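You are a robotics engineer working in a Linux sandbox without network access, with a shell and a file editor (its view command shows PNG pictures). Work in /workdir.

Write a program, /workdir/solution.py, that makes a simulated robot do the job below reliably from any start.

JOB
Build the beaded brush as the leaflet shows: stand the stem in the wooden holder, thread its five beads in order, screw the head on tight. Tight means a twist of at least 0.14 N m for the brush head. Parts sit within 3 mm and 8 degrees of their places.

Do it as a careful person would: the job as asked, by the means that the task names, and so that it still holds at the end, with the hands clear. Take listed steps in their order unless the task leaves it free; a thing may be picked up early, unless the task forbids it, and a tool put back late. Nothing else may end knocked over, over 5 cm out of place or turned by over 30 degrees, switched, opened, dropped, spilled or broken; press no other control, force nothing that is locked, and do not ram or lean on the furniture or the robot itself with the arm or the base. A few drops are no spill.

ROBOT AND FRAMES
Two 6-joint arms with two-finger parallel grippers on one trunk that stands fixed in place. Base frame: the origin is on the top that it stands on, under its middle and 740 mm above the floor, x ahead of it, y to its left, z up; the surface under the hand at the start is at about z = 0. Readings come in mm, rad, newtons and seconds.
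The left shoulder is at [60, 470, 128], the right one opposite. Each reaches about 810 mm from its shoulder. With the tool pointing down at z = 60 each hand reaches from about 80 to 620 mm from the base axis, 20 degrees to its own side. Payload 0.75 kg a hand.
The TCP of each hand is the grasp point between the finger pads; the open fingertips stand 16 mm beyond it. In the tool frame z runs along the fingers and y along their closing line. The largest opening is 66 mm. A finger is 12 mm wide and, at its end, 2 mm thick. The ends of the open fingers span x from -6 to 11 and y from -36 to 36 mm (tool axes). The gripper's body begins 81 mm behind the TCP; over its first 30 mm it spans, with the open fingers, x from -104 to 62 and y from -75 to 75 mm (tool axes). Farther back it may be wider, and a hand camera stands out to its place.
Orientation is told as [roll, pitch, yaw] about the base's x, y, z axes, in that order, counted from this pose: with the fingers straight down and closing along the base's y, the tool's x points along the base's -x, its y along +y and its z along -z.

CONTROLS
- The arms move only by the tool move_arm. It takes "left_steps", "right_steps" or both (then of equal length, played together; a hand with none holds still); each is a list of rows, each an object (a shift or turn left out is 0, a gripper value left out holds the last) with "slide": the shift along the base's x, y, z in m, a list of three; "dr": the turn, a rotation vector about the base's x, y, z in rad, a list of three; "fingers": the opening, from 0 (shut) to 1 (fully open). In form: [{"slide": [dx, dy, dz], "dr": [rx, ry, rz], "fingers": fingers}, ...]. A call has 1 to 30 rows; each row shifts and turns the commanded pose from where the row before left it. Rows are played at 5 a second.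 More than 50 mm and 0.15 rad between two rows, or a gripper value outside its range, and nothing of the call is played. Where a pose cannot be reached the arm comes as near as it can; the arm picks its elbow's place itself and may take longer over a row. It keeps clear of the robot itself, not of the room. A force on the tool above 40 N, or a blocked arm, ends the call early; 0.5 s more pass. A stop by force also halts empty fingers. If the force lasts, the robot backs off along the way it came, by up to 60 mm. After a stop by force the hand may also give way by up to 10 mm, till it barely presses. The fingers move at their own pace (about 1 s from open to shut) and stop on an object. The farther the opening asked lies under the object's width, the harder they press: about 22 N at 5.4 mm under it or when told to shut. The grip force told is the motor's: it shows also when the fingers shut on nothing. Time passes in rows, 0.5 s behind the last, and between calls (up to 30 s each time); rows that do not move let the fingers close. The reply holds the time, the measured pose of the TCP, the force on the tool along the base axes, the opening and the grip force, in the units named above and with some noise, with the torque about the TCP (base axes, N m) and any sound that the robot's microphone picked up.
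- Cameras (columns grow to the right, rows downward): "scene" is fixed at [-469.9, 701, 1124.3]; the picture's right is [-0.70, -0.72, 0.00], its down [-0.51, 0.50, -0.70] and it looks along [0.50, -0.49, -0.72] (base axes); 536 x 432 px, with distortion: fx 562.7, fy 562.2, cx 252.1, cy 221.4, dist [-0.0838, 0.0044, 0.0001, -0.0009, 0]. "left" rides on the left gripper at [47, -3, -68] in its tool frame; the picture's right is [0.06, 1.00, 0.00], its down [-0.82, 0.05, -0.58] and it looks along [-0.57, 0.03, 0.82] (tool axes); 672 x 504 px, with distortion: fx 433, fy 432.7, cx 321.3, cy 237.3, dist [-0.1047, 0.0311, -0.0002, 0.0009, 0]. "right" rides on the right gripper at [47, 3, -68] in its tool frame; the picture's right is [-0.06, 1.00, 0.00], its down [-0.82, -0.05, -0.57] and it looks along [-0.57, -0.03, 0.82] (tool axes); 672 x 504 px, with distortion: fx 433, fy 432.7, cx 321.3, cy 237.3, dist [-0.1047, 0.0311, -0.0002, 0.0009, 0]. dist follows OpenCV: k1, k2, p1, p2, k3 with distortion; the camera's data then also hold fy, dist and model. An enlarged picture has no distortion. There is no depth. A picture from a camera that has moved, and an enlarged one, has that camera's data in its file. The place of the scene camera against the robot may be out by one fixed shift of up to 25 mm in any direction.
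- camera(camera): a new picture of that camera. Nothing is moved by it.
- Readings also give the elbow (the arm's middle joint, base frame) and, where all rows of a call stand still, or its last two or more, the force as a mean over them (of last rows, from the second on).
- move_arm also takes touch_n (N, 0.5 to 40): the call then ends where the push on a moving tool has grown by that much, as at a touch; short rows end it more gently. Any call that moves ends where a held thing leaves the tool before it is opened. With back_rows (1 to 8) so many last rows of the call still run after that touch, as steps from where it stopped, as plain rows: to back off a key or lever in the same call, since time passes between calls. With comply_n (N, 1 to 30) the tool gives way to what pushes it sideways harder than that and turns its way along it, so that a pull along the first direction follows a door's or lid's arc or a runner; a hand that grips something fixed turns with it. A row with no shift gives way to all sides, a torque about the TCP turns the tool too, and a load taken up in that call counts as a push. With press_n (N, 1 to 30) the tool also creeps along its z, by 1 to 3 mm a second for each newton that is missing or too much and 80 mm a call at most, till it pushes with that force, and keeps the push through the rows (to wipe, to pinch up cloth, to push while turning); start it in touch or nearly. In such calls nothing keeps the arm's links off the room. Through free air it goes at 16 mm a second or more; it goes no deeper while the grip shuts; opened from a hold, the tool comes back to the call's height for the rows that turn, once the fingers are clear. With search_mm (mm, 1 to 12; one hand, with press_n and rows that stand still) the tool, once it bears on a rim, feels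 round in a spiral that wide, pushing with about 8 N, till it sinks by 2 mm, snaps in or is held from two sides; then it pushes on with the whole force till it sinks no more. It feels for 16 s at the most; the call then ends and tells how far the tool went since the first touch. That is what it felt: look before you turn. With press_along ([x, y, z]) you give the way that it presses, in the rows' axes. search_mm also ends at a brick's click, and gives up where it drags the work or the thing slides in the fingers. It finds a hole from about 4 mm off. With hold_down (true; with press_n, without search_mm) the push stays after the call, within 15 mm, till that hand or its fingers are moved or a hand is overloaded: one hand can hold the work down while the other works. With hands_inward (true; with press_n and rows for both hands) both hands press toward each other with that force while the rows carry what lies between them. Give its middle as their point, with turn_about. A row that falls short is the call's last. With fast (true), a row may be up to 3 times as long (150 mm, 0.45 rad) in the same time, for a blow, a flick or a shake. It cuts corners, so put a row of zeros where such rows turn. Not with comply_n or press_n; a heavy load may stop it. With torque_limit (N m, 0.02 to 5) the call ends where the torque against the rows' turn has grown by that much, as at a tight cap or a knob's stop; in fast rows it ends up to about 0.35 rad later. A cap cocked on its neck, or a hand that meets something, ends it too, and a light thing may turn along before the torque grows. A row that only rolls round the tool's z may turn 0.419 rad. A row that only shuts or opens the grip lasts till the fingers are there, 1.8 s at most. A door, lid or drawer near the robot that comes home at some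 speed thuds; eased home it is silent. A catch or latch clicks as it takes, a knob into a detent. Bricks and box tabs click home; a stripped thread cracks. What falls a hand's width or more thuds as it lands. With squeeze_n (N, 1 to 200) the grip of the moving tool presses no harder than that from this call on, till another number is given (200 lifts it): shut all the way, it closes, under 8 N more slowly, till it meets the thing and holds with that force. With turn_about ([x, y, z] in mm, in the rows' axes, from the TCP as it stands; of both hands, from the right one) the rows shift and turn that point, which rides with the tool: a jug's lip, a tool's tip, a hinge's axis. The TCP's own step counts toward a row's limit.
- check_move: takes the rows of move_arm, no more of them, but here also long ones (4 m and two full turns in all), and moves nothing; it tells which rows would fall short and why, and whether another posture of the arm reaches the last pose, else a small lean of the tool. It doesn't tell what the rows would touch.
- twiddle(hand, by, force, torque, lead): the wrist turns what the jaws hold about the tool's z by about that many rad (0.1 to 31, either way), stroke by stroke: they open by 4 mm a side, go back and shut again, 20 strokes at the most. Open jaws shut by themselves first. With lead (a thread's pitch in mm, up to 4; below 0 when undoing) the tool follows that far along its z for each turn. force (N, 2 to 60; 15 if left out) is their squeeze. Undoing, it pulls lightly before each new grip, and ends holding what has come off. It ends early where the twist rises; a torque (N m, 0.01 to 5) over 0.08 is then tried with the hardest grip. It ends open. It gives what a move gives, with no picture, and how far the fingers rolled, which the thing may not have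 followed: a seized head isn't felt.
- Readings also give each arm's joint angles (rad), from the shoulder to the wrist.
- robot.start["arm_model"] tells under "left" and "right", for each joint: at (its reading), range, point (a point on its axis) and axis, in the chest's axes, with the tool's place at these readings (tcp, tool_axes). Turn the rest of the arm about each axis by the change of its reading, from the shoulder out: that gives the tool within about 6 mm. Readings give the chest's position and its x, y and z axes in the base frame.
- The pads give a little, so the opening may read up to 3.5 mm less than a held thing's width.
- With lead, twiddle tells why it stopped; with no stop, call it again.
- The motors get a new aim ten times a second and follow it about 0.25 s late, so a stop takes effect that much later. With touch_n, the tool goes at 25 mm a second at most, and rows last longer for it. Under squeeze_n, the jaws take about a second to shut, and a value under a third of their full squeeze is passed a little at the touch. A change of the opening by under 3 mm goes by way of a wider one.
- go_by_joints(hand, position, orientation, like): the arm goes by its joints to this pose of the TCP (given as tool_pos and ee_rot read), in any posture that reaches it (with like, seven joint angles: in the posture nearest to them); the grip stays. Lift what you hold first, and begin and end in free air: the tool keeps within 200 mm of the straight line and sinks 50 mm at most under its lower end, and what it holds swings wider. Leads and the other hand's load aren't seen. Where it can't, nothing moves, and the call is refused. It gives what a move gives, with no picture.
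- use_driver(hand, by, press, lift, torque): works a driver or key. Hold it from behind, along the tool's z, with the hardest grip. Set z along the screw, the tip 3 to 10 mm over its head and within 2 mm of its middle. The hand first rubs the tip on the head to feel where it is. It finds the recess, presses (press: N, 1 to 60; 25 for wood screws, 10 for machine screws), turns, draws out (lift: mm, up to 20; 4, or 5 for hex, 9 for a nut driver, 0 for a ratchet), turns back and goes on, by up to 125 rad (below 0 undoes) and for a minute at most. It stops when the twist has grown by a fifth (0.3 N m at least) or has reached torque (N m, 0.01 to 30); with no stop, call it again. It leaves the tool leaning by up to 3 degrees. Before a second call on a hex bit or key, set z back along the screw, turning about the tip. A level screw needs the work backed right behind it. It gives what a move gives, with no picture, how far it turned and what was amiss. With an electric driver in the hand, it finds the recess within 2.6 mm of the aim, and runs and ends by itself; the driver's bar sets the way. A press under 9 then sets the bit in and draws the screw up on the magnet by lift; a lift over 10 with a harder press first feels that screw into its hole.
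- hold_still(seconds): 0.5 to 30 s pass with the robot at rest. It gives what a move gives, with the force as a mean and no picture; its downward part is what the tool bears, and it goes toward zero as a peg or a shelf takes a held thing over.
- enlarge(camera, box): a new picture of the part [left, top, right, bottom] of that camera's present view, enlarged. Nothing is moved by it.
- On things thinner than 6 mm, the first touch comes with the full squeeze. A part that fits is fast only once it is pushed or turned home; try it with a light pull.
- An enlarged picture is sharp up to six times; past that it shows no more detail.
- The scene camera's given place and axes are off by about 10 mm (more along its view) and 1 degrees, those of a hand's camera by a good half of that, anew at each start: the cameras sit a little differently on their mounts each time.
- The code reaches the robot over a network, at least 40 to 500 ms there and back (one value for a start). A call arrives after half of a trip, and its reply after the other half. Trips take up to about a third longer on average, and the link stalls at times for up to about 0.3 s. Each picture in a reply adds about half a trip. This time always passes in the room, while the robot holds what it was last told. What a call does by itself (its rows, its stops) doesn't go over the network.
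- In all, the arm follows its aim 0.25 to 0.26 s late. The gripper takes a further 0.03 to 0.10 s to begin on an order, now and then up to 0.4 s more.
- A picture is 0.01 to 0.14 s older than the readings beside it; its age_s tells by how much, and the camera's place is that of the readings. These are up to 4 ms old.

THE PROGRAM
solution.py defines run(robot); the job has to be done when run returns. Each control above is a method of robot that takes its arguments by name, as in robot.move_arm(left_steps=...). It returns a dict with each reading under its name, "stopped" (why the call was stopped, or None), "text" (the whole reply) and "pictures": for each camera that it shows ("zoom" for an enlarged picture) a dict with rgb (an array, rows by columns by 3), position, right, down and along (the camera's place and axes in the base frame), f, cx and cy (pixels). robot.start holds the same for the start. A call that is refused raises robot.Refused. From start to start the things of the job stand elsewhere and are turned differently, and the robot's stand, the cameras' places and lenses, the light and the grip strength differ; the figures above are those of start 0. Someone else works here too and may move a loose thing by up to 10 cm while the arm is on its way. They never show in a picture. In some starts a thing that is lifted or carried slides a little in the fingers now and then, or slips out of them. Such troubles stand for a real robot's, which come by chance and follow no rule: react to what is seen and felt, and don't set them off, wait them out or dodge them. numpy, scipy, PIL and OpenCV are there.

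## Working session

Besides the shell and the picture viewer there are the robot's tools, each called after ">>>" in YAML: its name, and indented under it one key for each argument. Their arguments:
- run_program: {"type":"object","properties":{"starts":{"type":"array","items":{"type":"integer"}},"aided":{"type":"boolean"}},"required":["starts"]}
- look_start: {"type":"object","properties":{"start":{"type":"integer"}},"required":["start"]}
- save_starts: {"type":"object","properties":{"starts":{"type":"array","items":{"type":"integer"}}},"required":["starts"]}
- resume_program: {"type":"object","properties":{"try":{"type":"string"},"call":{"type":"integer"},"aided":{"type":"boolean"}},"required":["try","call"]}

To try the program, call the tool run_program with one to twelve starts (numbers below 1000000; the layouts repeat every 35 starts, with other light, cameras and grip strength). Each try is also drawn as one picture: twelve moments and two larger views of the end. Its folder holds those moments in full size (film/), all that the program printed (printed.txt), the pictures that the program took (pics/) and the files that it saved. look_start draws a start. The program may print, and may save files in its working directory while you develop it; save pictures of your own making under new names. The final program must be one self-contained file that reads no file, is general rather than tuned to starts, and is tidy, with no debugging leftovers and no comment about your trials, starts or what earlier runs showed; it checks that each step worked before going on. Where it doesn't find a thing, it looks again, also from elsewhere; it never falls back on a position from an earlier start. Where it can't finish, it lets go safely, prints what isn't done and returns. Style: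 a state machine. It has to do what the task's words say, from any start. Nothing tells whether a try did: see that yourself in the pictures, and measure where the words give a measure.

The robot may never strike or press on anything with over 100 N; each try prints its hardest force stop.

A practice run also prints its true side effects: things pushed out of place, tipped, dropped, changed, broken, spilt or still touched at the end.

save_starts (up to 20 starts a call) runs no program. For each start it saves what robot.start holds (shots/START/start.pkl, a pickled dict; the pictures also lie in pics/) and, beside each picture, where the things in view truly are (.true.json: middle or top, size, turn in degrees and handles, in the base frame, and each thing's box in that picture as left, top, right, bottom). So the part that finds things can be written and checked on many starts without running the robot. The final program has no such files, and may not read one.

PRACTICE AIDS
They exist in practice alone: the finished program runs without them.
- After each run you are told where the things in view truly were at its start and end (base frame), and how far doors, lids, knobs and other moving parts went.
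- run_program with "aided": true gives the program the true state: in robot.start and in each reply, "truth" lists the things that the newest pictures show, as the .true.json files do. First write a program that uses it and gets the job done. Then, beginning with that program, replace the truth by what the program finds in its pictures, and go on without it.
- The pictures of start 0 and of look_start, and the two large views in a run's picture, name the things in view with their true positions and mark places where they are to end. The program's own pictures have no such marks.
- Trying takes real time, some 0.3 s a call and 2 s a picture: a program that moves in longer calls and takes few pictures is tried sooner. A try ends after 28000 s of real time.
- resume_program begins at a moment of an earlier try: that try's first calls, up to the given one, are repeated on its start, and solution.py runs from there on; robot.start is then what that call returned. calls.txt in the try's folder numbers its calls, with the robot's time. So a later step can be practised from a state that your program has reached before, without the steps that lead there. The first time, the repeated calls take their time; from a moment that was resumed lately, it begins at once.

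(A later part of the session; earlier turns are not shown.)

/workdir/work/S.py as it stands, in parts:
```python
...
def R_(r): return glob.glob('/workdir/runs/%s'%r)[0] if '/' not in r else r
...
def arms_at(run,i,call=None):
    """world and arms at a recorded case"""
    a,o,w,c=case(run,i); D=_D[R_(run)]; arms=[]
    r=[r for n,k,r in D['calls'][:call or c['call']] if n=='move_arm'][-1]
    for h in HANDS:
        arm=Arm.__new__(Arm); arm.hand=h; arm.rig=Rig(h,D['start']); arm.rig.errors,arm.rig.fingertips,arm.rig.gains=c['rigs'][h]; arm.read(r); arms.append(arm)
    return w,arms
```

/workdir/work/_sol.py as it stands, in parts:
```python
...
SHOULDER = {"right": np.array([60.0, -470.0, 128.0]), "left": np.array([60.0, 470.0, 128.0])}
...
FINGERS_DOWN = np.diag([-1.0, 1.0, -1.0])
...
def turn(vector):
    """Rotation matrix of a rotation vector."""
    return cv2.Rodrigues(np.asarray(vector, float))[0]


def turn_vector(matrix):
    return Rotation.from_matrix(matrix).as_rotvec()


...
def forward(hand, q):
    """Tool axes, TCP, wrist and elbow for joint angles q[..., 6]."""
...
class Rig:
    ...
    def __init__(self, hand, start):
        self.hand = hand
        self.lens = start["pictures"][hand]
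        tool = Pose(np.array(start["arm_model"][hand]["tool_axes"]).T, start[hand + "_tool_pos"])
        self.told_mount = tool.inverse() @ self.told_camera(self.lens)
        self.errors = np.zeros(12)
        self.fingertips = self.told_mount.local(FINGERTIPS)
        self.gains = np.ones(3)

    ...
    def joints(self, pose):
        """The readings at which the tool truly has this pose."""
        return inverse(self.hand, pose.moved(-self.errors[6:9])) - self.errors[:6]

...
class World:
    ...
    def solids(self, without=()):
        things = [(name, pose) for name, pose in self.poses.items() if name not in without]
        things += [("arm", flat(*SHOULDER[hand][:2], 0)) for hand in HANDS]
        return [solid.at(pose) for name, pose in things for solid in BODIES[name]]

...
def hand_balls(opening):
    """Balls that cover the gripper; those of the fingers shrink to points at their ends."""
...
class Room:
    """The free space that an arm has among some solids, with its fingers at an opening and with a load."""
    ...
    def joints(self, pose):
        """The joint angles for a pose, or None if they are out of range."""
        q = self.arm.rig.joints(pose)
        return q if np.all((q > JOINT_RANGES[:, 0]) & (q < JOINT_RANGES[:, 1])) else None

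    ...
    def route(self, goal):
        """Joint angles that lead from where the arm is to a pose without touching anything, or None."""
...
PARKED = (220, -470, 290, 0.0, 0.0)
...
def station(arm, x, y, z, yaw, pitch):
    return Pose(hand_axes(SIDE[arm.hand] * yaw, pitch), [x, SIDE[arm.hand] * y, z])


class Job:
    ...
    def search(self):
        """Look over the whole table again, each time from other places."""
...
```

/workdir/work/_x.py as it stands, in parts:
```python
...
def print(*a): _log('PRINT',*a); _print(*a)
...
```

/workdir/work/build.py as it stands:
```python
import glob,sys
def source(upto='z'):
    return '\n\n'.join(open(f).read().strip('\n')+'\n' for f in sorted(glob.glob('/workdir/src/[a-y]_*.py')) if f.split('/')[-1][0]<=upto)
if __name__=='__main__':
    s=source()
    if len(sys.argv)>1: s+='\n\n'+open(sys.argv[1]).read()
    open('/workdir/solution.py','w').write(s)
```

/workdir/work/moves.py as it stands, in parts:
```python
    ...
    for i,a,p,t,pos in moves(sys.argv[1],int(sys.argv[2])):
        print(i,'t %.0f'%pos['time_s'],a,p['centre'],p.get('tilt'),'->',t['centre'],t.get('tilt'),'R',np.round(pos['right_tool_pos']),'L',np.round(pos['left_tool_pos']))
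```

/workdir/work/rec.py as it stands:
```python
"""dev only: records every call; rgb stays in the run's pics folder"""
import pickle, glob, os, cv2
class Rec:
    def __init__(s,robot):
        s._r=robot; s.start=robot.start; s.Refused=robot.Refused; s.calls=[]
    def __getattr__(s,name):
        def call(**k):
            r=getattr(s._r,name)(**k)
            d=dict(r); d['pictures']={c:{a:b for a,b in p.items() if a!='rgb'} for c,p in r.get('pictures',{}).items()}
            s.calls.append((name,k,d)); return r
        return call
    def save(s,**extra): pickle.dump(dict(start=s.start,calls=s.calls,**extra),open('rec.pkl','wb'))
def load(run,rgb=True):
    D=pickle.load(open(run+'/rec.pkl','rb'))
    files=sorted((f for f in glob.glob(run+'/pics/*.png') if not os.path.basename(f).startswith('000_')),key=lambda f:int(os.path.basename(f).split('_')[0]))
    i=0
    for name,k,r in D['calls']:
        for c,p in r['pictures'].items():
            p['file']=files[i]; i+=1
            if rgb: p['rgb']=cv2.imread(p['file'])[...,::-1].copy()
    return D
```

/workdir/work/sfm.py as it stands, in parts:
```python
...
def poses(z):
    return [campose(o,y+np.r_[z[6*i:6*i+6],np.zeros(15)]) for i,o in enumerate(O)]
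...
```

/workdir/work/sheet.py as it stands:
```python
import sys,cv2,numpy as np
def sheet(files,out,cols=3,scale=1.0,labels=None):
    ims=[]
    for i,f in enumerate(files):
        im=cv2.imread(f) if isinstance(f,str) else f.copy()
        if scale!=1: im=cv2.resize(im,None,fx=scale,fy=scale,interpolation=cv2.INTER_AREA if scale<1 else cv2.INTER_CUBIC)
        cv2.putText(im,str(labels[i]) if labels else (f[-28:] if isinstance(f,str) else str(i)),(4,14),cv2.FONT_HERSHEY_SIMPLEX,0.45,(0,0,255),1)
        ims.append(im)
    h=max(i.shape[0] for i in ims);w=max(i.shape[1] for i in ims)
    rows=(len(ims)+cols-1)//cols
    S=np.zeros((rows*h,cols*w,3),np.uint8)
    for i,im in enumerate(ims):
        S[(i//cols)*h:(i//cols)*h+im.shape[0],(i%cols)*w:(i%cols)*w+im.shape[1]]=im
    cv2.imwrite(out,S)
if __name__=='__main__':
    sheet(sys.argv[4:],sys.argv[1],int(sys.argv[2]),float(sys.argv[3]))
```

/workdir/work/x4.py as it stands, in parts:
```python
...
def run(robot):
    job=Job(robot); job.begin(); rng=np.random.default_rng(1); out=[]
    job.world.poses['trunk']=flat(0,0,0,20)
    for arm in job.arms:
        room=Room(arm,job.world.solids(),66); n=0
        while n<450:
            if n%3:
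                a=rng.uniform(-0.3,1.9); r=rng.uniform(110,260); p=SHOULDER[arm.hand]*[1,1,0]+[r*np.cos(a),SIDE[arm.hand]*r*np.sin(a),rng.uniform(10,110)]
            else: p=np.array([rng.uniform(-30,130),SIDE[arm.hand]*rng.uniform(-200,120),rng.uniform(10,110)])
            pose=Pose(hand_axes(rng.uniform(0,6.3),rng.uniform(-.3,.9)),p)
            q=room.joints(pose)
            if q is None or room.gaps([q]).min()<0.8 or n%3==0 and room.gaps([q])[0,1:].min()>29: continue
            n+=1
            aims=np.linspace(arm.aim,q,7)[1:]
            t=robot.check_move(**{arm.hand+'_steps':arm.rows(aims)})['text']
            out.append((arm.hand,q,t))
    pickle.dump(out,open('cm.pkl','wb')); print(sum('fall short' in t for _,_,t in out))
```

```bash
cd /workdir/work && export OMP_NUM_THREADS=1 OPENBLAS_NUM_THREADS=1; cat > t67.py <<'E'
from S import *
import re
out=pickle.load(open('/workdir/runs/031_start53/cm.pkl','rb'))
why=Counter()
for h,q,t in out:
    if 'fall short' in t:
        rows=re.search(r'row ([\d, ]+) \(',t).group(1); w=re.search(r'\(row \d+: ([^;(]*)',t).group(1)
        R,p,wr,el=forward(h,q)
        last=rows.strip().endswith('6'); why[w,last]+=1
        print(h[0],q,'p',np.round(p),'r %.0f'%norm((p-SHOULDER[h])[:2]),rows,w,re.search(r'short by [^;]*',t).group(0))
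print(why)
E
python3 t67.py
```

```text
r [ 1.16 -0.17  2.6  -0.56  1.42  2.67] p [ 195. -425.   74.] r 142 6 the arm would meet the robot's body short by 18.0 mm and 0.209 rad
r [-0.45 -0.4   2.72  0.43  0.77 -1.59] p [ 242. -494.   31.] r 183 6 the arm would meet the robot's body short by 7.0 mm and 0.017 rad
r [-0.03 -0.35  2.7  -0.01  0.8   2.48] p [ 224. -477.   19.] r 164 6 the arm would meet the robot's body short by 8.0 mm and 0.07 rad
r [ 1.35  0.93  0.88  0.78  1.58 -1.92] p [40. 79. 48.] r 549 6 the arm would meet the robot's body short by 8.0 mm and 0.017 rad
r [ 1.58 -0.48  2.71 -0.16  0.95  1.93] p [  84. -325.   39.] r 147 6 the arm would meet the robot's body short by 31.0 mm and 0.017 rad
r [ 0.83 -0.16  2.52  0.16  1.25 -2.89] p [ 128. -349.   45.] r 139 6 the arm would meet the robot's body short by 17.0 mm and 0.192 rad
r [ 0.09 -0.09  2.43 -0.25  1.46  2.85] p [ 195. -508.   70.] r 141 6 the arm would meet the robot's body short by 10.0 mm and 0.122 rad
r [ 0.98 -0.73  2.66 -0.02  1.27  2.72] p [ 127. -377.   87.] r 115 6 the arm would meet the robot's body short by 10.0 mm and 0.07 rad
r [ 0.41 -0.53  2.76 -0.06  0.84  0.59] p [ 201. -418.   33.] r 150 6 the arm would meet the robot's body short by 5.0 mm and 0.0 rad
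r [ 0.79 -0.58  2.6  -0.12  1.14  1.8 ] p [ 182. -376.   83.] r 154 6 the arm would meet the robot's body short by 4.0 mm and 0.017 rad
r [ 1.27 -0.24  2.61 -0.53  1.13  2.42] p [ 189. -362.   48.] r 168 6 the arm would meet the robot's body short by 5.0 mm and 0.017 rad
r [ 1.06 -0.51  2.71  0.    0.94 -2.26] p [ 132. -341.   42.] r 148 6 the arm would meet the robot's body short by 35.0 mm and 0.384 rad
r [ 1.44 -0.17  2.54  0.16  1.37 -2.94] p [  43. -358.   56.] r 113 6 the arm would meet the robot's body short by 49.0 mm and 0.593 rad
r [ 1.94 -0.16  2.55 -0.18  1.26  2.91] p [  48. -345.   41.] r 125 6 the arm would meet the robot's body short by 44.0 mm and 0.209 rad
r [ 0.58 -0.37  2.66  0.11  0.81 -1.13] p [ 202. -358.   31.] r 181 6 the arm would meet the robot's body short by 4.0 mm and 0.017 rad
r [ 0.82 -0.41  2.67 -0.32  0.89  1.72] p [ 211. -380.   42.] r 176 6 the arm would meet the robot's body short by 8.0 mm and 0.017 rad
r [ 0.84 -0.3   2.56 -0.24  1.29  2.71] p [ 177. -409.   63.] r 132 6 the arm would meet the robot's body short by 34.0 mm and 0.262 rad
r [ 0.71 -0.37  2.67  0.15  0.93  0.91] p [ 163. -350.   33.] r 158 6 the arm would meet the robot's body short by 28.0 mm and 0.035 rad
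r [ 0.95 -0.53  2.68  0.14  1.14  0.69] p [ 110. -354.   58.] r 126 5, 6 the arm would meet the robot's body short by 5.0 mm and 0.0 rad
r [ 0.72 -0.25  2.88 -1.25  0.8   2.41] p [ 269. -467.   28.] r 209 6 the arm would meet the robot's body short by 3.0 mm and 0.017 rad
r [ 1.22 -0.48  2.75 -0.02  0.85  0.53] p [ 115. -331.   29.] r 150 6 the arm would meet the robot's body short by 16.0 mm and 0.035 rad
r [ 0.55 -0.43  2.62  0.12  1.16  0.41] p [ 160. -383.   57.] r 132 6 the arm would meet the robot's body short by 23.0 mm and 0.017 rad
r [ 0.27 -0.64  2.66  0.16  1.08 -1.32] p [ 196. -403.   78.] r 152 6 the arm would meet the robot's body short by 9.0 mm and 0.052 rad
r [-0.34 -0.57  2.82  0.58  0.79 -1.57] p [ 231. -447.   42.] r 173 6 the arm would meet the robot's body short by 11.0 mm and 0.035 rad
r [ 0.01 -0.52  2.59  0.14  1.33  0.43] p [ 174. -442.   81.] r 118 6 the arm would meet the robot's body short by 20.0 mm and 0.052 rad
r [ 0.34 -0.09  2.62 -0.6   1.1   2.57] p [ 224. -517.   28.] r 170 6 the arm would meet the robot's body short by 6.0 mm and 0.035 rad
r [ 1.93 -0.17  2.55 -0.32  1.48  2.83] p [  86. -362.   73.] r 111 6 the arm would meet the robot's body short by 32.0 mm and 0.262 rad
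r [-0.09 -0.11  2.56  0.38  1.25 -2.73] p [ 189. -412.   41.] r 141 6 the arm would meet the robot's body short by 32.0 mm and 0.279 rad
r [-0.54 -0.16  2.59  0.49  1.28 -2.65] p [ 204. -452.   52.] r 145 6 the arm would meet the robot's body short by 22.0 mm and 0.175 rad
r [ 0.64 -0.54  2.77 -0.37  0.81  1.34] p [ 219. -416.   41.] r 168 6 the arm would meet the robot's body short by 6.0 mm and 0.017 rad
r [ 2.55 -0.06  2.5  -0.45  1.45  2.75] p [  14. -335.   67.] r 143 6 the arm would meet the robot's body short by 36.0 mm and 0.244 rad
r [ 0.1  -0.43  2.76  0.69  0.82 -1.83] p [ 216. -361.   42.] r 191 6 the arm would meet the robot's body short by 5.0 mm and 0.017 rad
r [ 1.21 -0.59  2.81  0.65  0.84 -1.63] p [  31. -293.   53.] r 179 6 the arm would meet the robot's body short by 8.0 mm and 0.035 rad
r [ 0.77 -0.12  2.51  0.27  1.42 -2.86] p [ 102. -356.   61.] r 121 6 the arm would meet the robot's body short by 49.0 mm and 0.524 rad
r [ 1.43 -0.59  2.89  0.62  0.48 -1.08] p [  33. -278.   35.] r 194 6 the arm would meet the robot's body short by 6.0 mm and 0.035 rad
r [ 2.6  -0.16  2.66 -0.74  1.13  2.5 ] p [   7. -296.   45.] r 182 6 the arm would meet the robot's body short by 19.0 mm and 0.087 rad
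r [-0.46 -0.41  2.66  0.3   1.02 -2.16] p [ 214. -491.   46.] r 155 6 the arm would meet the robot's body short by 21.0 mm and 0.122 rad
r [ 0.77 -0.58  2.66 -0.01  1.06 -1.04] p [ 166. -369.   65.] r 146 6 the arm would meet the robot's body short by 23.0 mm and 0.175 rad
r [ 0.22 -0.11  2.85  1.12  0.99 -2.66] p [ 146. -297.   28.] r 193 6 the arm would meet the robot's body short by 21.0 mm and 0.087 rad
l [ 0.04 -0.8   2.68 -0.07  1.18 -2.47] p [189. 477.  90.] r 129 6 the arm would meet the robot's body short by 4.0 mm and 0.052 rad
l [ 0.95 -0.31  2.65 -0.09  1.04 -0.26] p [150. 371.  29.] r 134 6 the arm would meet the robot's body short by 3.0 mm and 0.017 rad
l [ 1.89 -0.27  2.64 -0.36  1.26  2.68] p [ 91. 352.  50.] r 121 5, 6 the arm would meet the robot's body short by 9.0 mm and 0.035 rad
l [ 0.85 -0.33  2.68 -0.19  0.9   2.27] p [185. 373.  24.] r 158 6 the arm would meet the robot's body short by 32.0 mm and 0.14 rad
l [-0.27 -0.19  2.58  0.41  1.23 -2.63] p [200. 432.  47.] r 145 6 the arm would meet the robot's body short by 22.0 mm and 0.175 rad
l [ 1.67 -0.5   2.57  0.07  1.3   0.25] p [ 35. 346.  81.] r 126 6 the arm would meet the robot's body short by 10.0 mm and 0.035 rad
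l [ 0.96 -0.16  2.59 -0.36  1.09  2.6 ] p [193. 390.  28.] r 155 6 the arm would meet the robot's body short by 25.0 mm and 0.122 rad
l [ 1.33 -0.38  2.68  0.09  0.85  1.4 ] p [ 87. 306.  29.] r 166 6 the arm would meet the robot's body short by 9.0 mm and 0.0 rad
l [-0.2  -0.49  2.59 -0.06  1.31 -0.19] p [172. 504.  76.] r 117 6 the arm would meet the robot's body short by 17.0 mm and 0.017 rad
l [ 0.9  -0.45  2.81  0.39  0.72  1.66] p [117. 320.  18.] r 161 6 the arm would meet the robot's body short by 46.0 mm and 0.192 rad
l [-1.07 -0.06  2.83  1.09  0.97 -2.69] p [247. 507.  20.] r 191 6 the arm would meet the robot's body short by 22.0 mm and 0.105 rad
l [ 1.92 -0.61  2.65 -0.11  1.07  1.26] p [ 25. 321.  75.] r 153 6 the arm would meet the robot's body short by 11.0 mm and 0.017 rad
l [ 1.15 -0.54  2.69  0.12  0.99 -1.53] p [104. 325.  54.] r 152 6 the arm would meet the robot's body short by 11.0 mm and 0.087 rad
l [ 1.57 -0.54  2.65  0.16  1.06  1.3 ] p [ 33. 321.  64.] r 152 6 the arm would meet the robot's body short by 25.0 mm and 0.017 rad
l [ 0.27 -0.31  2.72 -0.4   0.92  2.25] p [211. 491.  22.] r 153 6 the arm would meet the robot's body short by 26.0 mm and 0.157 rad
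l [-0.16  0.01  2.44  0.25  1.46 -2.92] p [185. 440.  56.] r 129 6 the arm would meet the robot's body short by 24.0 mm and 0.279 rad
l [ 0.55 -0.34  2.5  -0.21  1.33  2.67] p [201. 432.  80.] r 146 6 the arm would meet the robot's body short by 8.0 mm and 0.07 rad
l [-0.38 -0.64  2.78  0.25  0.88 -1.1 ] p [212. 490.  48.] r 153 6 the arm would meet the robot's body short by 6.0 mm and 0.017 rad
l [ 0.52 -0.37  2.58 -0.34  1.27  2.47] p [205. 461.  72.] r 145 6 the arm would meet the robot's body short by 10.0 mm and 0.087 rad
l [ 0.47 -0.56  2.59 -0.17  1.18  2.07] p [204. 432.  82.] r 149 6 the arm would meet the robot's body short by 4.0 mm and 0.035 rad
l [-0.35 -0.44  2.61  0.27  1.13 -2.24] p [212. 475.  64.] r 152 6 the arm would meet the robot's body short by 9.0 mm and 0.07 rad
l [ 1.74 -0.23  2.61 -0.23  0.99 -0.6 ] p [ 73. 311.  25.] r 159 6 the arm would meet the robot's body short by 12.0 mm and 0.087 rad
l [ 0.04 -0.14  2.48 -0.18  1.45  2.93] p [176. 501.  68.] r 120 6 the arm would meet the robot's body short by 25.0 mm and 0.297 rad
l [ 0.23 -0.36  2.71  0.35  0.99 -2.33] p [173. 385.  30.] r 142 5, 6 the arm would meet the robot's body short by 3.0 mm and 0.017 rad
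l [-0.33 -0.49  2.63  0.17  1.09 -2.16] p [208. 489.  62.] r 150 6 the arm would meet the robot's body short by 14.0 mm and 0.105 rad
l [ 0.89 -0.28  2.59 -0.28  1.26  2.7 ] p [175. 411.  55.] r 129 6 the arm would meet the robot's body short by 40.0 mm and 0.297 rad
l [ 1.68 -0.23  2.63 -0.57  1.17  2.47] p [145. 330.  50.] r 164 6 the arm would meet the robot's body short by 4.0 mm and 0.017 rad
l [ 0.53 -0.18  2.54  0.4   1.26 -2.63] p [139. 339.  54.] r 152 6 the arm would meet the robot's body short by 19.0 mm and 0.192 rad
l [ 0.79 -0.55  2.86  0.48  0.68 -1.32] p [128. 320.  25.] r 165 6 the arm would meet the robot's body short by 15.0 mm and 0.07 rad
l [ 2.63 -0.26  2.6  -0.57  1.48  2.59] p [ 32. 330.  92.] r 142 6 the arm would meet the robot's body short by 11.0 mm and 0.087 rad
l [ 1.86 -0.11  2.54 -0.3   1.26  2.8 ] p [ 79. 337.  41.] r 134 6 the arm would meet the robot's body short by 30.0 mm and 0.157 rad
l [ 1.79 -0.11  2.42 -0.2   1.49  2.91] p [ 70. 336.  75.] r 135 6 the arm would meet the robot's body short by 21.0 mm and 0.14 rad
l [ 0.75 -0.65  2.91 -0.19  0.56  0.44] p [192. 374.  24.] r 163 6 the arm would meet the robot's body short by 4.0 mm and 0.017 rad
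l [ 0.34 -0.5   2.64  0.25  1.11  1.03] p [180. 381.  64.] r 149 6 the arm would meet the robot's body short by 24.0 mm and 0.105 rad
l [ 0.58 -0.4   2.68 -0.16  0.82 -1.88] p [220. 393.  35.] r 177 6 the arm would meet the robot's body short by 6.0 mm and 0.07 rad
Counter({("the arm would meet the robot's body", True): 74})
```

```bash
cd /workdir/work && export OMP_NUM_THREADS=1 OPENBLAS_NUM_THREADS=1; cat > t68.py <<'E'
from S import *
out=pickle.load(open('/workdir/runs/031_start53/cm.pkl','rb'))
B=hand_balls(66); rows=[]
for h,q,t in out:
    R,p,wr,el=forward(h,q); P=B[:,:3]@R.T+p
    r=norm((P-SHOULDER[h])[:,:2],axis=1)
    if r.min()>250: continue
    rows.append((('fall short' in t),r,P[:,2],q))
bad=np.array([x[0] for x in rows]); print(len(rows),bad.sum())
for rad in (65,75,85,95,105,115):
  for top in (130,170,210,250,300):
    g=np.array([(np.maximum(x[1]-rad,x[2]-top)-B[:,3]).min() for x in rows])
    print(rad,top,'missed',(bad&(g>0.8)).sum(),'needless',(~bad&(g<=0.8)).sum(),end=' | ')
  print()
q=np.array([x[3] for x in rows])
for lim in (2.4,2.5,2.55,2.6,2.7): print(lim,(bad&(q[:,2]<lim)).sum(),(~bad&(q[:,2]>lim)).sum())
E
python3 t68.py
```

```text
608 73
65 130 missed 73 needless 0 | 65 170 missed 73 needless 3 | 65 210 missed 68 needless 13 | 65 250 missed 68 needless 21 | 65 300 missed 68 needless 23 | 
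75 130 missed 57 needless 10 | 75 170 missed 45 needless 35 | 75 210 missed 43 needless 50 | 75 250 missed 42 needless 60 | 75 300 missed 42 needless 62 | 
85 130 missed 39 needless 31 | 85 170 missed 32 needless 65 | 85 210 missed 27 needless 80 | 85 250 missed 27 needless 91 | 85 300 missed 27 needless 92 | 
95 130 missed 11 needless 60 | 95 170 missed 10 needless 101 | 95 210 missed 8 needless 123 | 95 250 missed 8 needless 129 | 95 300 missed 8 needless 130 | 
105 130 missed 3 needless 96 | 105 170 missed 2 needless 146 | 105 210 missed 0 needless 166 | 105 250 missed 0 needless 173 | 105 300 missed 0 needless 174 | 
115 130 missed 0 needless 146 | 115 170 missed 0 needless 194 | 115 210 missed 0 needless 213 | 115 250 missed 0 needless 223 | 115 300 missed 0 needless 224 | 
2.4 0 371
2.5 5 251
2.55 12 168
2.6 25 109
2.7 53 43
```

```bash
cd /workdir/work && export OMP_NUM_THREADS=1 OPENBLAS_NUM_THREADS=1; python3 - <<'E'
from S import *
w,arms=arms_at('030_start53',39,479)
arm=arms[1]; print(arm.q,{k:v.p for k,v in w.poses.items()})
room=Room(arm,w.solids(),66); goal=station(arm,*PARKED)
print(room.joints(goal),room.route(goal))
D=load(R_('030_start53'),False)
for i in list(range(478,516)):
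    n,k,r=D['calls'][i]
    if n=='check_move': print(i,n,len(k.get('left_steps',[])),r['text'][:220].replace('\n',' | ') if 'fall short' in r['text'] else 'ok')
    elif n=='move_arm': print(i,n,np.round(r['left_tool_pos']),np.round(r['left_joint angles'],2),r['text'][:200] if 'short' in r['text'] else '')
print(D['start']['arm_model']['left'])
E
```

```text
[ 0.38 -0.62  1.93  0.25  1.53 -1.35] {'trunk': array([-1.76,  0.12, 20.  ]), 'leaflet': array([508., -56.,   0.]), 'holder': array([229.63, -52.27,  12.31]), 'stem': array([229.63, -52.27,  28.31]), 'pink bead': array([229.63, -52.27,  87.31]), 'teal bead': array([229.63, -52.27,  55.31]), 'white bead': array([229.63, -52.27,  70.81]), 'flat board': array([221., 157.,   0.]), 'stem board': array([ 176., -258.,    0.]), 'head': array([ 278.31, -322.27,   34.5 ]), 'purple bead': array([ 273.06, -129.22,    9.  ]), 'orange bead': array([245.99, 206.46,  19.  ]), 'gold bead': array([183.15, 366.76,   6.  ]), 'black bead': array([195.67, 180.59,  16.5 ])}
[-0.02 -0.63  1.92  0.01  1.89 -0.02] [array([-0.02, -0.63,  1.92,  0.01,  1.89, -0.02])]
478 check_move 30 left hand would fall short: row 28, 29, 30 (row 28: joint 6 at its end (1 is at the shoulder); short by 4.0 mm and 0.175 rad; another posture of the arm reaches the last pose)
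479 move_arm [248. 342. 298.] [ 0.38 -0.62  0.    1.93  0.25  1.53 -1.35] 
480 move_arm [241. 351. 327.] [ 0.34 -0.62  0.    1.83  0.27  1.64 -1.35] 
481 move_arm [241. 351. 328.] [ 0.34 -0.62  0.    1.83  0.27  1.64 -1.35] 
482 check_move 30 left hand would fall short: row 19, 20, 21, 22, 23, 24, 25, 26, 27, 28, 29, 30 (row 19: joint 5 at its end (1 is at the shoulder); short by 4.0 mm and 0.087 rad; no clear posture reaches the last pose from here; it does 
483 check_move 30 left hand would fall short: row 26, 27, 28, 29, 30 (row 26: joint 6 at its end (1 is at the shoulder); short by 7.0 mm and 0.14 rad; another posture of the arm reaches the last pose)
484 check_move 30 ok
485 move_arm [ 56. 340. 261.] [ 1.86 -0.6   0.    2.03 -0.18  1.97 -0.29] 
487 check_move 30 ok
488 move_arm [193. 308. 269.] [ 0.57 -0.3   0.    1.83  0.35  1.96 -2.24] 
490 check_move 30 ok
491 move_arm [360. 276. 252.] [ 0.5  -0.09  0.    1.61  0.13  1.5  -1.62] 
493 check_move 30 left hand would fall short: row 22, 23, 24, 25, 26, 27, 28, 29, 30 (row 22: joint 5 at its end (1 is at the shoulder); short by 3.0 mm and 0.035 rad; no clear posture reaches the last pose from here; it does with the too
494 check_move 30 left hand would fall short: row 25, 26, 27, 28, 29, 30 (row 25: joint 6 at its end (1 is at the shoulder); short by 8.0 mm and 0.105 rad; another posture of the arm reaches the last pose)
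495 check_move 30 ok
496 move_arm [265. 297. 321.] [ 0.78 -0.59  0.    1.88 -0.12  1.35 -0.27] 
498 check_move 30 left hand would fall short: row 27, 28, 29, 30 (row 27: joint 6 at its end (1 is at the shoulder); short by 3.0 mm and 0.105 rad; another posture of the arm reaches the last pose)
499 move_arm [265. 297. 321.] [ 0.78 -0.59  0.    1.88 -0.12  1.35 -0.27] 
500 move_arm [248. 298. 347.] [ 0.86 -0.59  0.    1.78 -0.15  1.46 -0.24] 
501 move_arm [248. 298. 347.] [ 0.86 -0.59  0.    1.78 -0.15  1.46 -0.24] 
502 check_move 30 left hand would fall short: row 22, 23, 24, 25, 26, 27, 28, 29, 30 (row 22: joint 6 at its end (1 is at the shoulder); short by 5.0 mm and 0.105 rad; another posture of the arm reaches the last pose)
503 check_move 30 left hand would fall short: row 22, 23, 24, 25, 26, 27, 28, 29, 30 (row 22: joint 5, 6 at its end (1 is at the shoulder); short by 5.0 mm and 0.14 rad; another posture of the arm reaches the last pose)
504 check_move 30 ok
505 move_arm [251. 275. 255.] [ 0.37 -0.18  0.    1.83  0.61  1.79 -2.23] 
507 check_move 30 left hand would fall short: row 26, 27, 28, 29, 30 (row 26: joint 5 at its end (1 is at the shoulder); short by 4.0 mm and 0.052 rad; no clear posture reaches the last pose from here; it does with the tool turned by [-0.
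508 check_move 30 left hand would fall short: row 25, 26, 27, 28, 29, 30 (row 25: joint 6 at its end (1 is at the shoulder); short by 11.0 mm and 0.175 rad; another posture of the arm reaches the last pose)
509 check_move 30 ok
510 move_arm [351. 202. 277.] [ 0.58 -0.12  0.    1.62  0.34  1.29 -1.29] 
512 check_move 30 left hand would fall short: row 28, 29, 30 (row 28: joint 6 at its end (1 is at the shoulder); short by 9.0 mm and 0.175 rad; another posture of the arm reaches the last pose)
513 move_arm [351. 202. 278.] [ 0.58 -0.12  0.    1.62  0.34  1.28 -1.29] 
514 move_arm [347. 215. 304.] [ 0.56 -0.15  0.    1.56  0.33  1.38 -1.27] 
515 move_arm [347. 215. 304.] [ 0.56 -0.15  0.    1.56  0.33  1.38 -1.27] 
{'at': [0.9252, 0.43878, 0.0, 0.86202, 0.00017, 1.85406, 0.92398], 'range': [[-3.05433, 3.05433], [-1.81514, 1.22173], [0.0, 0.0], [0.03491, 3.10669], [-3.05433, 3.05433], [-1.8326, 2.19911], [-3.05433, 3.05433]], 'point': [[60.0, 470.0, -48.0], [60.0, 470.0, 0.0], [60.0, 470.0, 0.0], [169.1, 325.1, 246.3], [285.1, 171.1, 299.6], [343.1, 94.2, 326.3], [342.2, 95.3, 221.5]], 'axis': [[0.0, 0.0, -1.0], [0.7988, 0.6016, 0.0], [0.0, 0.0, 0.0], [0.7988, 0.6016, 0.0], [-0.5799, 0.7699, -0.2666], [0.7988, 0.6016, -0.0002], [0.0082, -0.0105, 0.9999]], 'slides': [False, False, False, False, False, False, False], 'tcp': [341.5, 96.3, 126.6], 'tool_axes': [[-1.0, 0.0005, 0.0075], [0.0006, 0.9999, 0.0105], [-0.0074, 0.0105, -0.9999]]}
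```

```bash
cd /workdir/work && export OMP_NUM_THREADS=1 OPENBLAS_NUM_THREADS=1; cat > t69.py <<'E'
from S import *
D=load(R_(sys.argv[1]),False); h=sys.argv[2]
R=FINGERS_DOWN.copy(); p=np.array(D['start'][h+'_tool_pos'],float)
for i,(n,k,r) in enumerate(D['calls']):
    if n=='move_arm' and h+'_steps' in k:
        for row in k[h+'_steps']:
            p=p+1000*np.array(row.get('slide',[0,0,0])); R=turn(row.get('dr',[0,0,0]))@R
        Rm=Rotation.from_euler('xyz',r[h+'_ee_rot']).as_matrix()@FINGERS_DOWN
        if int(sys.argv[3])<=i<int(sys.argv[4]): print(i,len(k[h+'_steps']),np.array(r[h+'_tool_pos'])-p,turn_vector(R.T@Rm),r['stopped'],[l for l in r['text'].split('\n') if not l.startswith(('left','right','time','chest'))])
        if r['stopped']: p,R=np.array(r[h+'_tool_pos']),Rm
E
python3 t69.py 030_start53 left 320 480 | cut -c1-330
```

```text
320 2 [-1.29  3.26  4.38] [ 0.01  0.   -0.  ] None []
321 4 [ -1.32   2.34 -15.42] [0.01 0.04 0.  ] None []
323 4 [  0.76   1.54 -14.24] [0.01 0.04 0.  ] None []
325 2 [  0.06   2.24 -13.94] [ 0.01  0.04 -0.  ] None []
327 21 [-2.21  3.5   6.9 ] [-0.   -0.02  0.01] None []
330 2 [-2.41  4.    6.7 ] [-0.   -0.02  0.01] None []
331 5 [-2.27  6.75  3.  ] [-0.02 -0.03  0.  ] None []
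332 2 [-2.17  6.45  3.4 ] [-0.01 -0.03  0.  ] None []
334 4 [-1.18  4.23 10.89] [ 0.01 -0.01  0.  ] None []
337 2 [-1.28  4.53 10.59] [ 0.01 -0.01  0.  ] None []
338 5 [-1.78  7.57  3.83] [-0.02 -0.02 -0.  ] None []
339 2 [-1.78  7.17  4.23] [-0.02 -0.02 -0.  ] None []
341 4 [-0.96  3.52 11.05] [ 0.01 -0.01  0.  ] None []
344 2 [-1.06  3.82 10.75] [ 0.01 -0.01  0.  ] None []
345 6 [-1.32  7.12  2.68] [-0.01 -0.02 -0.  ] None []
346 2 [-1.22  6.92  2.98] [-0.01 -0.02 -0.  ] None []
348 12 [-0.    1.54  2.5 ] [ 0.01  0.01 -0.  ] None []
351 8 [-2.49  5.3   6.82] [ 0.01 -0.   -0.  ] None []
354 9 [2.04 1.68 8.6 ] [ 0.01 -0.01  0.  ] None []
357 8 [-2.28  6.    7.25] [ 0.02 -0.01 -0.  ] None []
360 6 [0.65 5.86 6.78] [ 0.02 -0.01 -0.  ] None []
363 22 [-0.14 -0.19 -0.61] [-0.02  0.01  0.01] None []
366 11 [2.22 0.09 2.55] [ 0.02  0.01 -0.  ] None []
369 13 [2.55 1.49 6.49] [0.01 0.01 0.  ] None []
394 2 [0.15 1.49 5.99] [0.01 0.01 0.  ] None []
396 12 [ 7.39  4.85 18.12] [0.   0.   0.03] None []
399 2 [ 7.09  5.35 17.62] [0.   0.   0.04] None []
400 5 [ 4.96  8.75 10.47] [-0.02 -0.02  0.04] None []
401 2 [ 5.06  8.45 10.77] [-0.02 -0.02  0.04] None []
403 15 [ 6.86  2.63 12.28] [0.01 0.02 0.04] None []
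406 6 [ 5.17  4.09 11.07] [-0.01  0.02  0.04] None []
409 16 [ 5.89  4.07 18.33] [ 0.01 -0.    0.03] None []
412 8 [ 5.35  2.86 14.37] [ 0.02 -0.01  0.04] None []
415 7 [ 3.34  4.43 13.87] [ 0.02 -0.01  0.04] None []
418 28 [ 5.89 -0.68 10.82] [-0.02 -0.01  0.05] None []
421 17 [7.56 2.55 8.65] [0.01 0.03 0.03] None []
424 13 [10.33  2.95 14.89] [0.01 0.01 0.04] None []
452 2 [ 7.53  3.45 14.09] [0.01 0.01 0.04] None []
454 12 [21.44  5.53 36.53] [-0.01  0.01  0.12] None []
457 28 [ -6.97 -31.77  55.32] [-0.38  0.03 -2.85] None []
460 2 [ -7.17 -31.57  54.92] [-0.38  0.03 -2.85] None []
461 6 [ -9.23 -28.95  48.36] [-0.39  0.08 -2.86] None []
462 2 [ -9.33 -29.25  48.56] [-0.38  0.08 -2.85] None []
466 19 [ -6.77 -32.45  46.59] [-0.34  0.03 -2.86] None []
469 16 [-48.48 -60.37  33.49] [ 0.33 -0.21  3.04] None []
472 7 [-49.08 -56.38  33.56] [ 0.34 -0.21  3.04] None []
476 13 [-43.3  -58.23  32.17] [ 0.31 -0.19  3.04] None []
479 2 [-43.4  -58.23  31.97] [ 0.31 -0.19  3.04] None []
```

```bash
cd /workdir/work && export OMP_NUM_THREADS=1 OPENBLAS_NUM_THREADS=1; python3 - <<'E'
from S import *
D=load(R_('030_start53'),False)
for i in (396,454,457,469): print(i,D['calls'][i][2]['text'][:700].split('\nright_tool')[0],[ l for l in D['calls'][i][2]['text'].split('\n') if 'short' in l], list(D['calls'][i][2].keys()))
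import re
for run in sorted(glob.glob('/workdir/runs/0[23][0-9]_*')):
    if not os.path.exists(run+'/rec.pkl'): continue
    D=load(run,False)
    x=[(i,[l for l in r['text'].split('\n') if 'short' in l][0][:150]) for i,(n,k,r) in enumerate(D['calls']) if n=='move_arm' and 'short' in r['text']]
    y=[i for i,(n,k,r) in enumerate(D['calls']) if n=='check_move' and 'fall short' in r['text']]
    if x or y: print(run[-12:],x,y)
E
```

```text
396 time_s: 530.8
left_tool_pos: [167.1, 344.1, 61.7]
left_ee_rot: [0.03, -0.162, 1.012]
left_force: [0.5, 1.1, 6.2]
left_ft_torque: [0.2, 0.2, 0.09]
left_gripper_width: 66.0
left_finger_force: 0.0
left_joint angles: [1.023, -0.412, 0.0, 2.576, -0.148, 1.08, 2.114]
left_elbow: [26.0, 526.1, 427.1]
left hand out of reach, approached as far as the arm can: row 10 (row 10: the arm would meet the robot's body; short by 10.0 mm and 0.035 rad) ["left hand out of reach, approached as far as the arm can: row 10 (row 10: the arm would meet the robot's body; short by 10.0 mm and 0.035 rad)"] ['stopped', 'text', 'time_s', 'left_tool_pos', 'left_ee_rot', 'left_force', 'left_ft_torque', 'left_gripper_width', 'left_finger_force', 'left_joint angles', 'left_elbow', 'left hand out of reach, approached as far as the arm can', 'right_tool_pos', 'right_ee_rot', 'right_force', 'right_ft_torque', 'right_gripper_width', 'right_finger_force', 'right_joint angles', 'right_elbow', "left joints allow a turn about the tool's z of", 'chest position', 'chest axes', 'truth', 'pictures']
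454 time_s: 603.3
left_tool_pos: [173.0, 355.0, 75.0]
left_ee_rot: [0.046, -0.14, 0.97]
left_force: [0.6, 1.1, 6.2]
left_ft_torque: [0.19, 0.24, 0.06]
left_gripper_width: 66.0
left_finger_force: 0.0
left_joint angles: [0.937, -0.469, 0.0, 2.564, -0.127, 1.14, 1.969]
left_elbow: [10.9, 537.1, 423.0]
left hand out of reach, approached as far as the arm can: row 10 (row 10: the arm would meet the robot's body; short by 24.0 mm and 0.087 rad) ["left hand out of reach, approached as far as the arm can: row 10 (row 10: the arm would meet the robot's body; short by 24.0 mm and 0.087 rad)"] ['stopped', 'text', 'time_s', 'left_tool_pos', 'left_ee_rot', 'left_force', 'left_ft_torque', 'left_gripper_width', 'left_finger_force', 'left_joint angles', 'left_elbow', 'left hand out of reach, approached as far as the arm can', 'right_tool_pos', 'right_ee_rot', 'right_force', 'right_ft_torque', 'right_gripper_width', 'right_finger_force', 'right_joint angles', 'right_elbow', "left joints allow a turn about the tool's z of", 'chest position', 'chest axes', 'truth', 'pictures']
457 time_s: 605.1
left_tool_pos: [176.0, 358.5, 73.0]
left_ee_rot: [0.092, -0.1, 0.669]
left_force: [-1.2, 0.3, 5.1]
left_ft_torque: [0.16, 0.03, 0.02]
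left_gripper_width: 66.0
left_finger_force: 0.0
left_joint angles: [0.888, -0.463, 0.0, 2.566, -0.11, 1.133, 1.613]
left_elbow: [9.1, 533.2, 423.1]
left hand out of reach, approached as far as the arm can: row 3 (row 3: the arm would meet the robot's body; short by 2.0 mm and 0.087 rad) ["left hand out of reach, approached as far as the arm can: row 3 (row 3: the arm would meet the robot's body; short by 2.0 mm and 0.087 rad)"] ['stopped', 'text', 'time_s', 'left_tool_pos', 'left_ee_rot', 'left_force', 'left_ft_torque', 'left_gripper_width', 'left_finger_force', 'left_joint angles', 'left_elbow', 'left hand out of reach, approached as far as the arm can', 'right_tool_pos', 'right_ee_rot', 'right_force', 'right_ft_torque', 'right_gripper_width', 'right_finger_force', 'right_joint angles', 'right_elbow', "left joints allow a turn about the tool's z of", 'chest position', 'chest axes', 'truth', 'pictures']
469 time_s: 618.4
left_tool_pos: [270.0, 281.7, 326.8]
left_ee_rot: [-0.176, -0.487, -2.585]
left_force: [-10.0, 3.7, -9.1]
left_ft_torque: [-0.27, -0.21, 0.14]
left_gripper_width: 66.0
left_finger_force: 0.1
left_joint angles: [0.504, -0.002, 0.0, 1.328, 0.398, 2.185, -1.955]
left_elbow: [111.9, 441.2, 427.9]
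left hand out of reach, approached as far as the arm can: row 11 (row 11: joint 5 at its end (1 is at the shoulder); short by 4.0 mm and 0.017 rad) ['left hand out of reach, approached as far as the arm can: row 11 (row 11: joint 5 at its end (1 is at the shoulder); short by 4.0 mm and 0.017 rad)'] ['stopped', 'text', 'time_s', 'left_tool_pos', 'left_ee_rot', 'left_force', 'left_ft_torque', 'left_gripper_width', 'left_finger_force', 'left_joint angles', 'left_elbow', 'left hand out of reach, approached as far as the arm can', 'right_tool_pos', 'right_ee_rot', 'right_force', 'right_ft_torque', 'right_gripper_width', 'right_finger_force', 'right_joint angles', 'right_elbow', "left joints allow a turn about the tool's z of", 'chest position', 'chest axes', 'truth', 'pictures']
/021_start23 [] [573, 574]
/023_start23 [(474, "right hand out of reach, approached as far as the arm can: row 1 (row 1: the arm would meet the robot's body; short by 3.0 mm and 0.0 rad)"), (476, "right hand out of reach, approached as far as the arm can: row 1 (row 1: the arm would meet the robot's body; short by 3.0 mm and 0.0 rad)")] [460]
/023_start33 [(251, "left hand out of reach, approached as far as the arm can: row 13 (row 13: the arm would meet the robot's body; short by 6.0 mm and 0.017 rad)")] [450, 453, 454, 457, 477, 480, 481, 484, 504, 507, 508, 511, 575, 578, 579, 582, 649, 652]
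/024_start11 [] [202, 203, 204, 205, 206, 207]
/024_start27 [(511, "left hand out of reach, approached as far as the arm can: row 1 (row 1: the arm can't take that pose from this posture; short by 0.0 mm and 0.052 rad)")] []
/024_start33 [] [461, 464, 467, 470, 473, 474, 477, 478, 481, 484, 487, 490, 493, 494, 497, 498, 516, 519, 522, 525, 528, 529, 532, 533, 536, 539, 542, 545, 548, 549, 552, 553, 571, 574, 577, 580, 583, 584, 587, 588, 591, 594, 597, 600, 603, 604, 607, 608, 674, 677, 680, 683, 686, 687, 690, 691, 694, 697, 700, 703, 706, 707, 710, 711, 780, 783, 786, 789, 792, 793, 796, 797, 800, 803, 806, 809, 812, 813, 816, 817, 886, 889, 892, 895, 898, 899, 902, 903, 906, 909, 912, 915, 918, 919, 922, 923, 986, 989, 992, 995, 998, 999, 1002, 1003, 1006, 1009, 1012, 1015, 1018, 1019, 1022, 1023, 1095, 1098, 1101, 1104, 1107, 1108, 1111, 1112, 1115, 1118, 1121, 1124, 1127, 1128, 1131, 1132]
/025_start33 [(283, "left hand out of reach, approached as far as the arm can: row 13 (row 13: the arm would meet the robot's body; short by 5.0 mm and 0.017 rad)")] []
/025_start42 [(129, "left hand out of reach, approached as far as the arm can: row 1 (row 1: the arm would meet the robot's body; short by 4.0 mm and 0.0 rad)"), (130, "left hand out of reach, approached as far as the arm can: row 1 (row 1: the arm would meet the robot's body; short by 4.0 mm and 0.0 rad)"), (131, "left hand out of reach, approached as far as the arm can: row 1 (row 1: the arm would meet the robot's body; short by 4.0 mm and 0.0 rad)"), (132, "left hand out of reach, approached as far as the arm can: row 1 (row 1: the arm would meet the robot's body; short by 5.0 mm and 0.0 rad)"), (133, "left hand out of reach, approached as far as the arm can: row 1 (row 1: the arm would meet the robot's body; short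 by 13.0 mm and 0.017 rad)"), (134, "left hand out of reach, approached as far as the arm can: row 1 (row 1: the arm would meet the robot's body; short by 12.0 mm and 0.017 rad)"), (135, "left hand out of reach, approached as far as the arm can: row 1 (row 1: the arm would meet the robot's body; short by 12.0 mm and 0.035 rad)")] [229]
/030_start51 [(273, "left hand out of reach, approached as far as the arm can: row 1 (row 1: the arm would meet the robot's body; short by 4.0 mm and 0.0 rad)"), (274, "left hand out of reach, approached as far as the arm can: row 1 (row 1: the arm would meet the robot's body; short by 5.0 mm and 0.0 rad)"), (275, "left hand out of reach, approached as far as the arm can: row 1 (row 1: the arm would meet the robot's body; short by 5.0 mm and 0.0 rad)"), (276, "left hand out of reach, approached as far as the arm can: row 1 (row 1: the arm would meet the robot's body; short by 5.0 mm and 0.0 rad)")] []
/030_start53 [(396, "left hand out of reach, approached as far as the arm can: row 10 (row 10: the arm would meet the robot's body; short by 10.0 mm and 0.035 rad)"), (454, "left hand out of reach, approached as far as the arm can: row 10 (row 10: the arm would meet the robot's body; short by 24.0 mm and 0.087 rad)"), (457, "left hand out of reach, approached as far as the arm can: row 3 (row 3: the arm would meet the robot's body; short by 2.0 mm and 0.087 rad)"), (469, 'left hand out of reach, approached as far as the arm can: row 11 (row 11: joint 5 at its end (1 is at the shoulder); short by 4.0 mm and 0.017 rad)')] [329, 336, 343, 398, 459, 463, 464, 474, 478, 482, 483, 493, 494, 498, 502, 503, 507, 508, 512, 517]
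```

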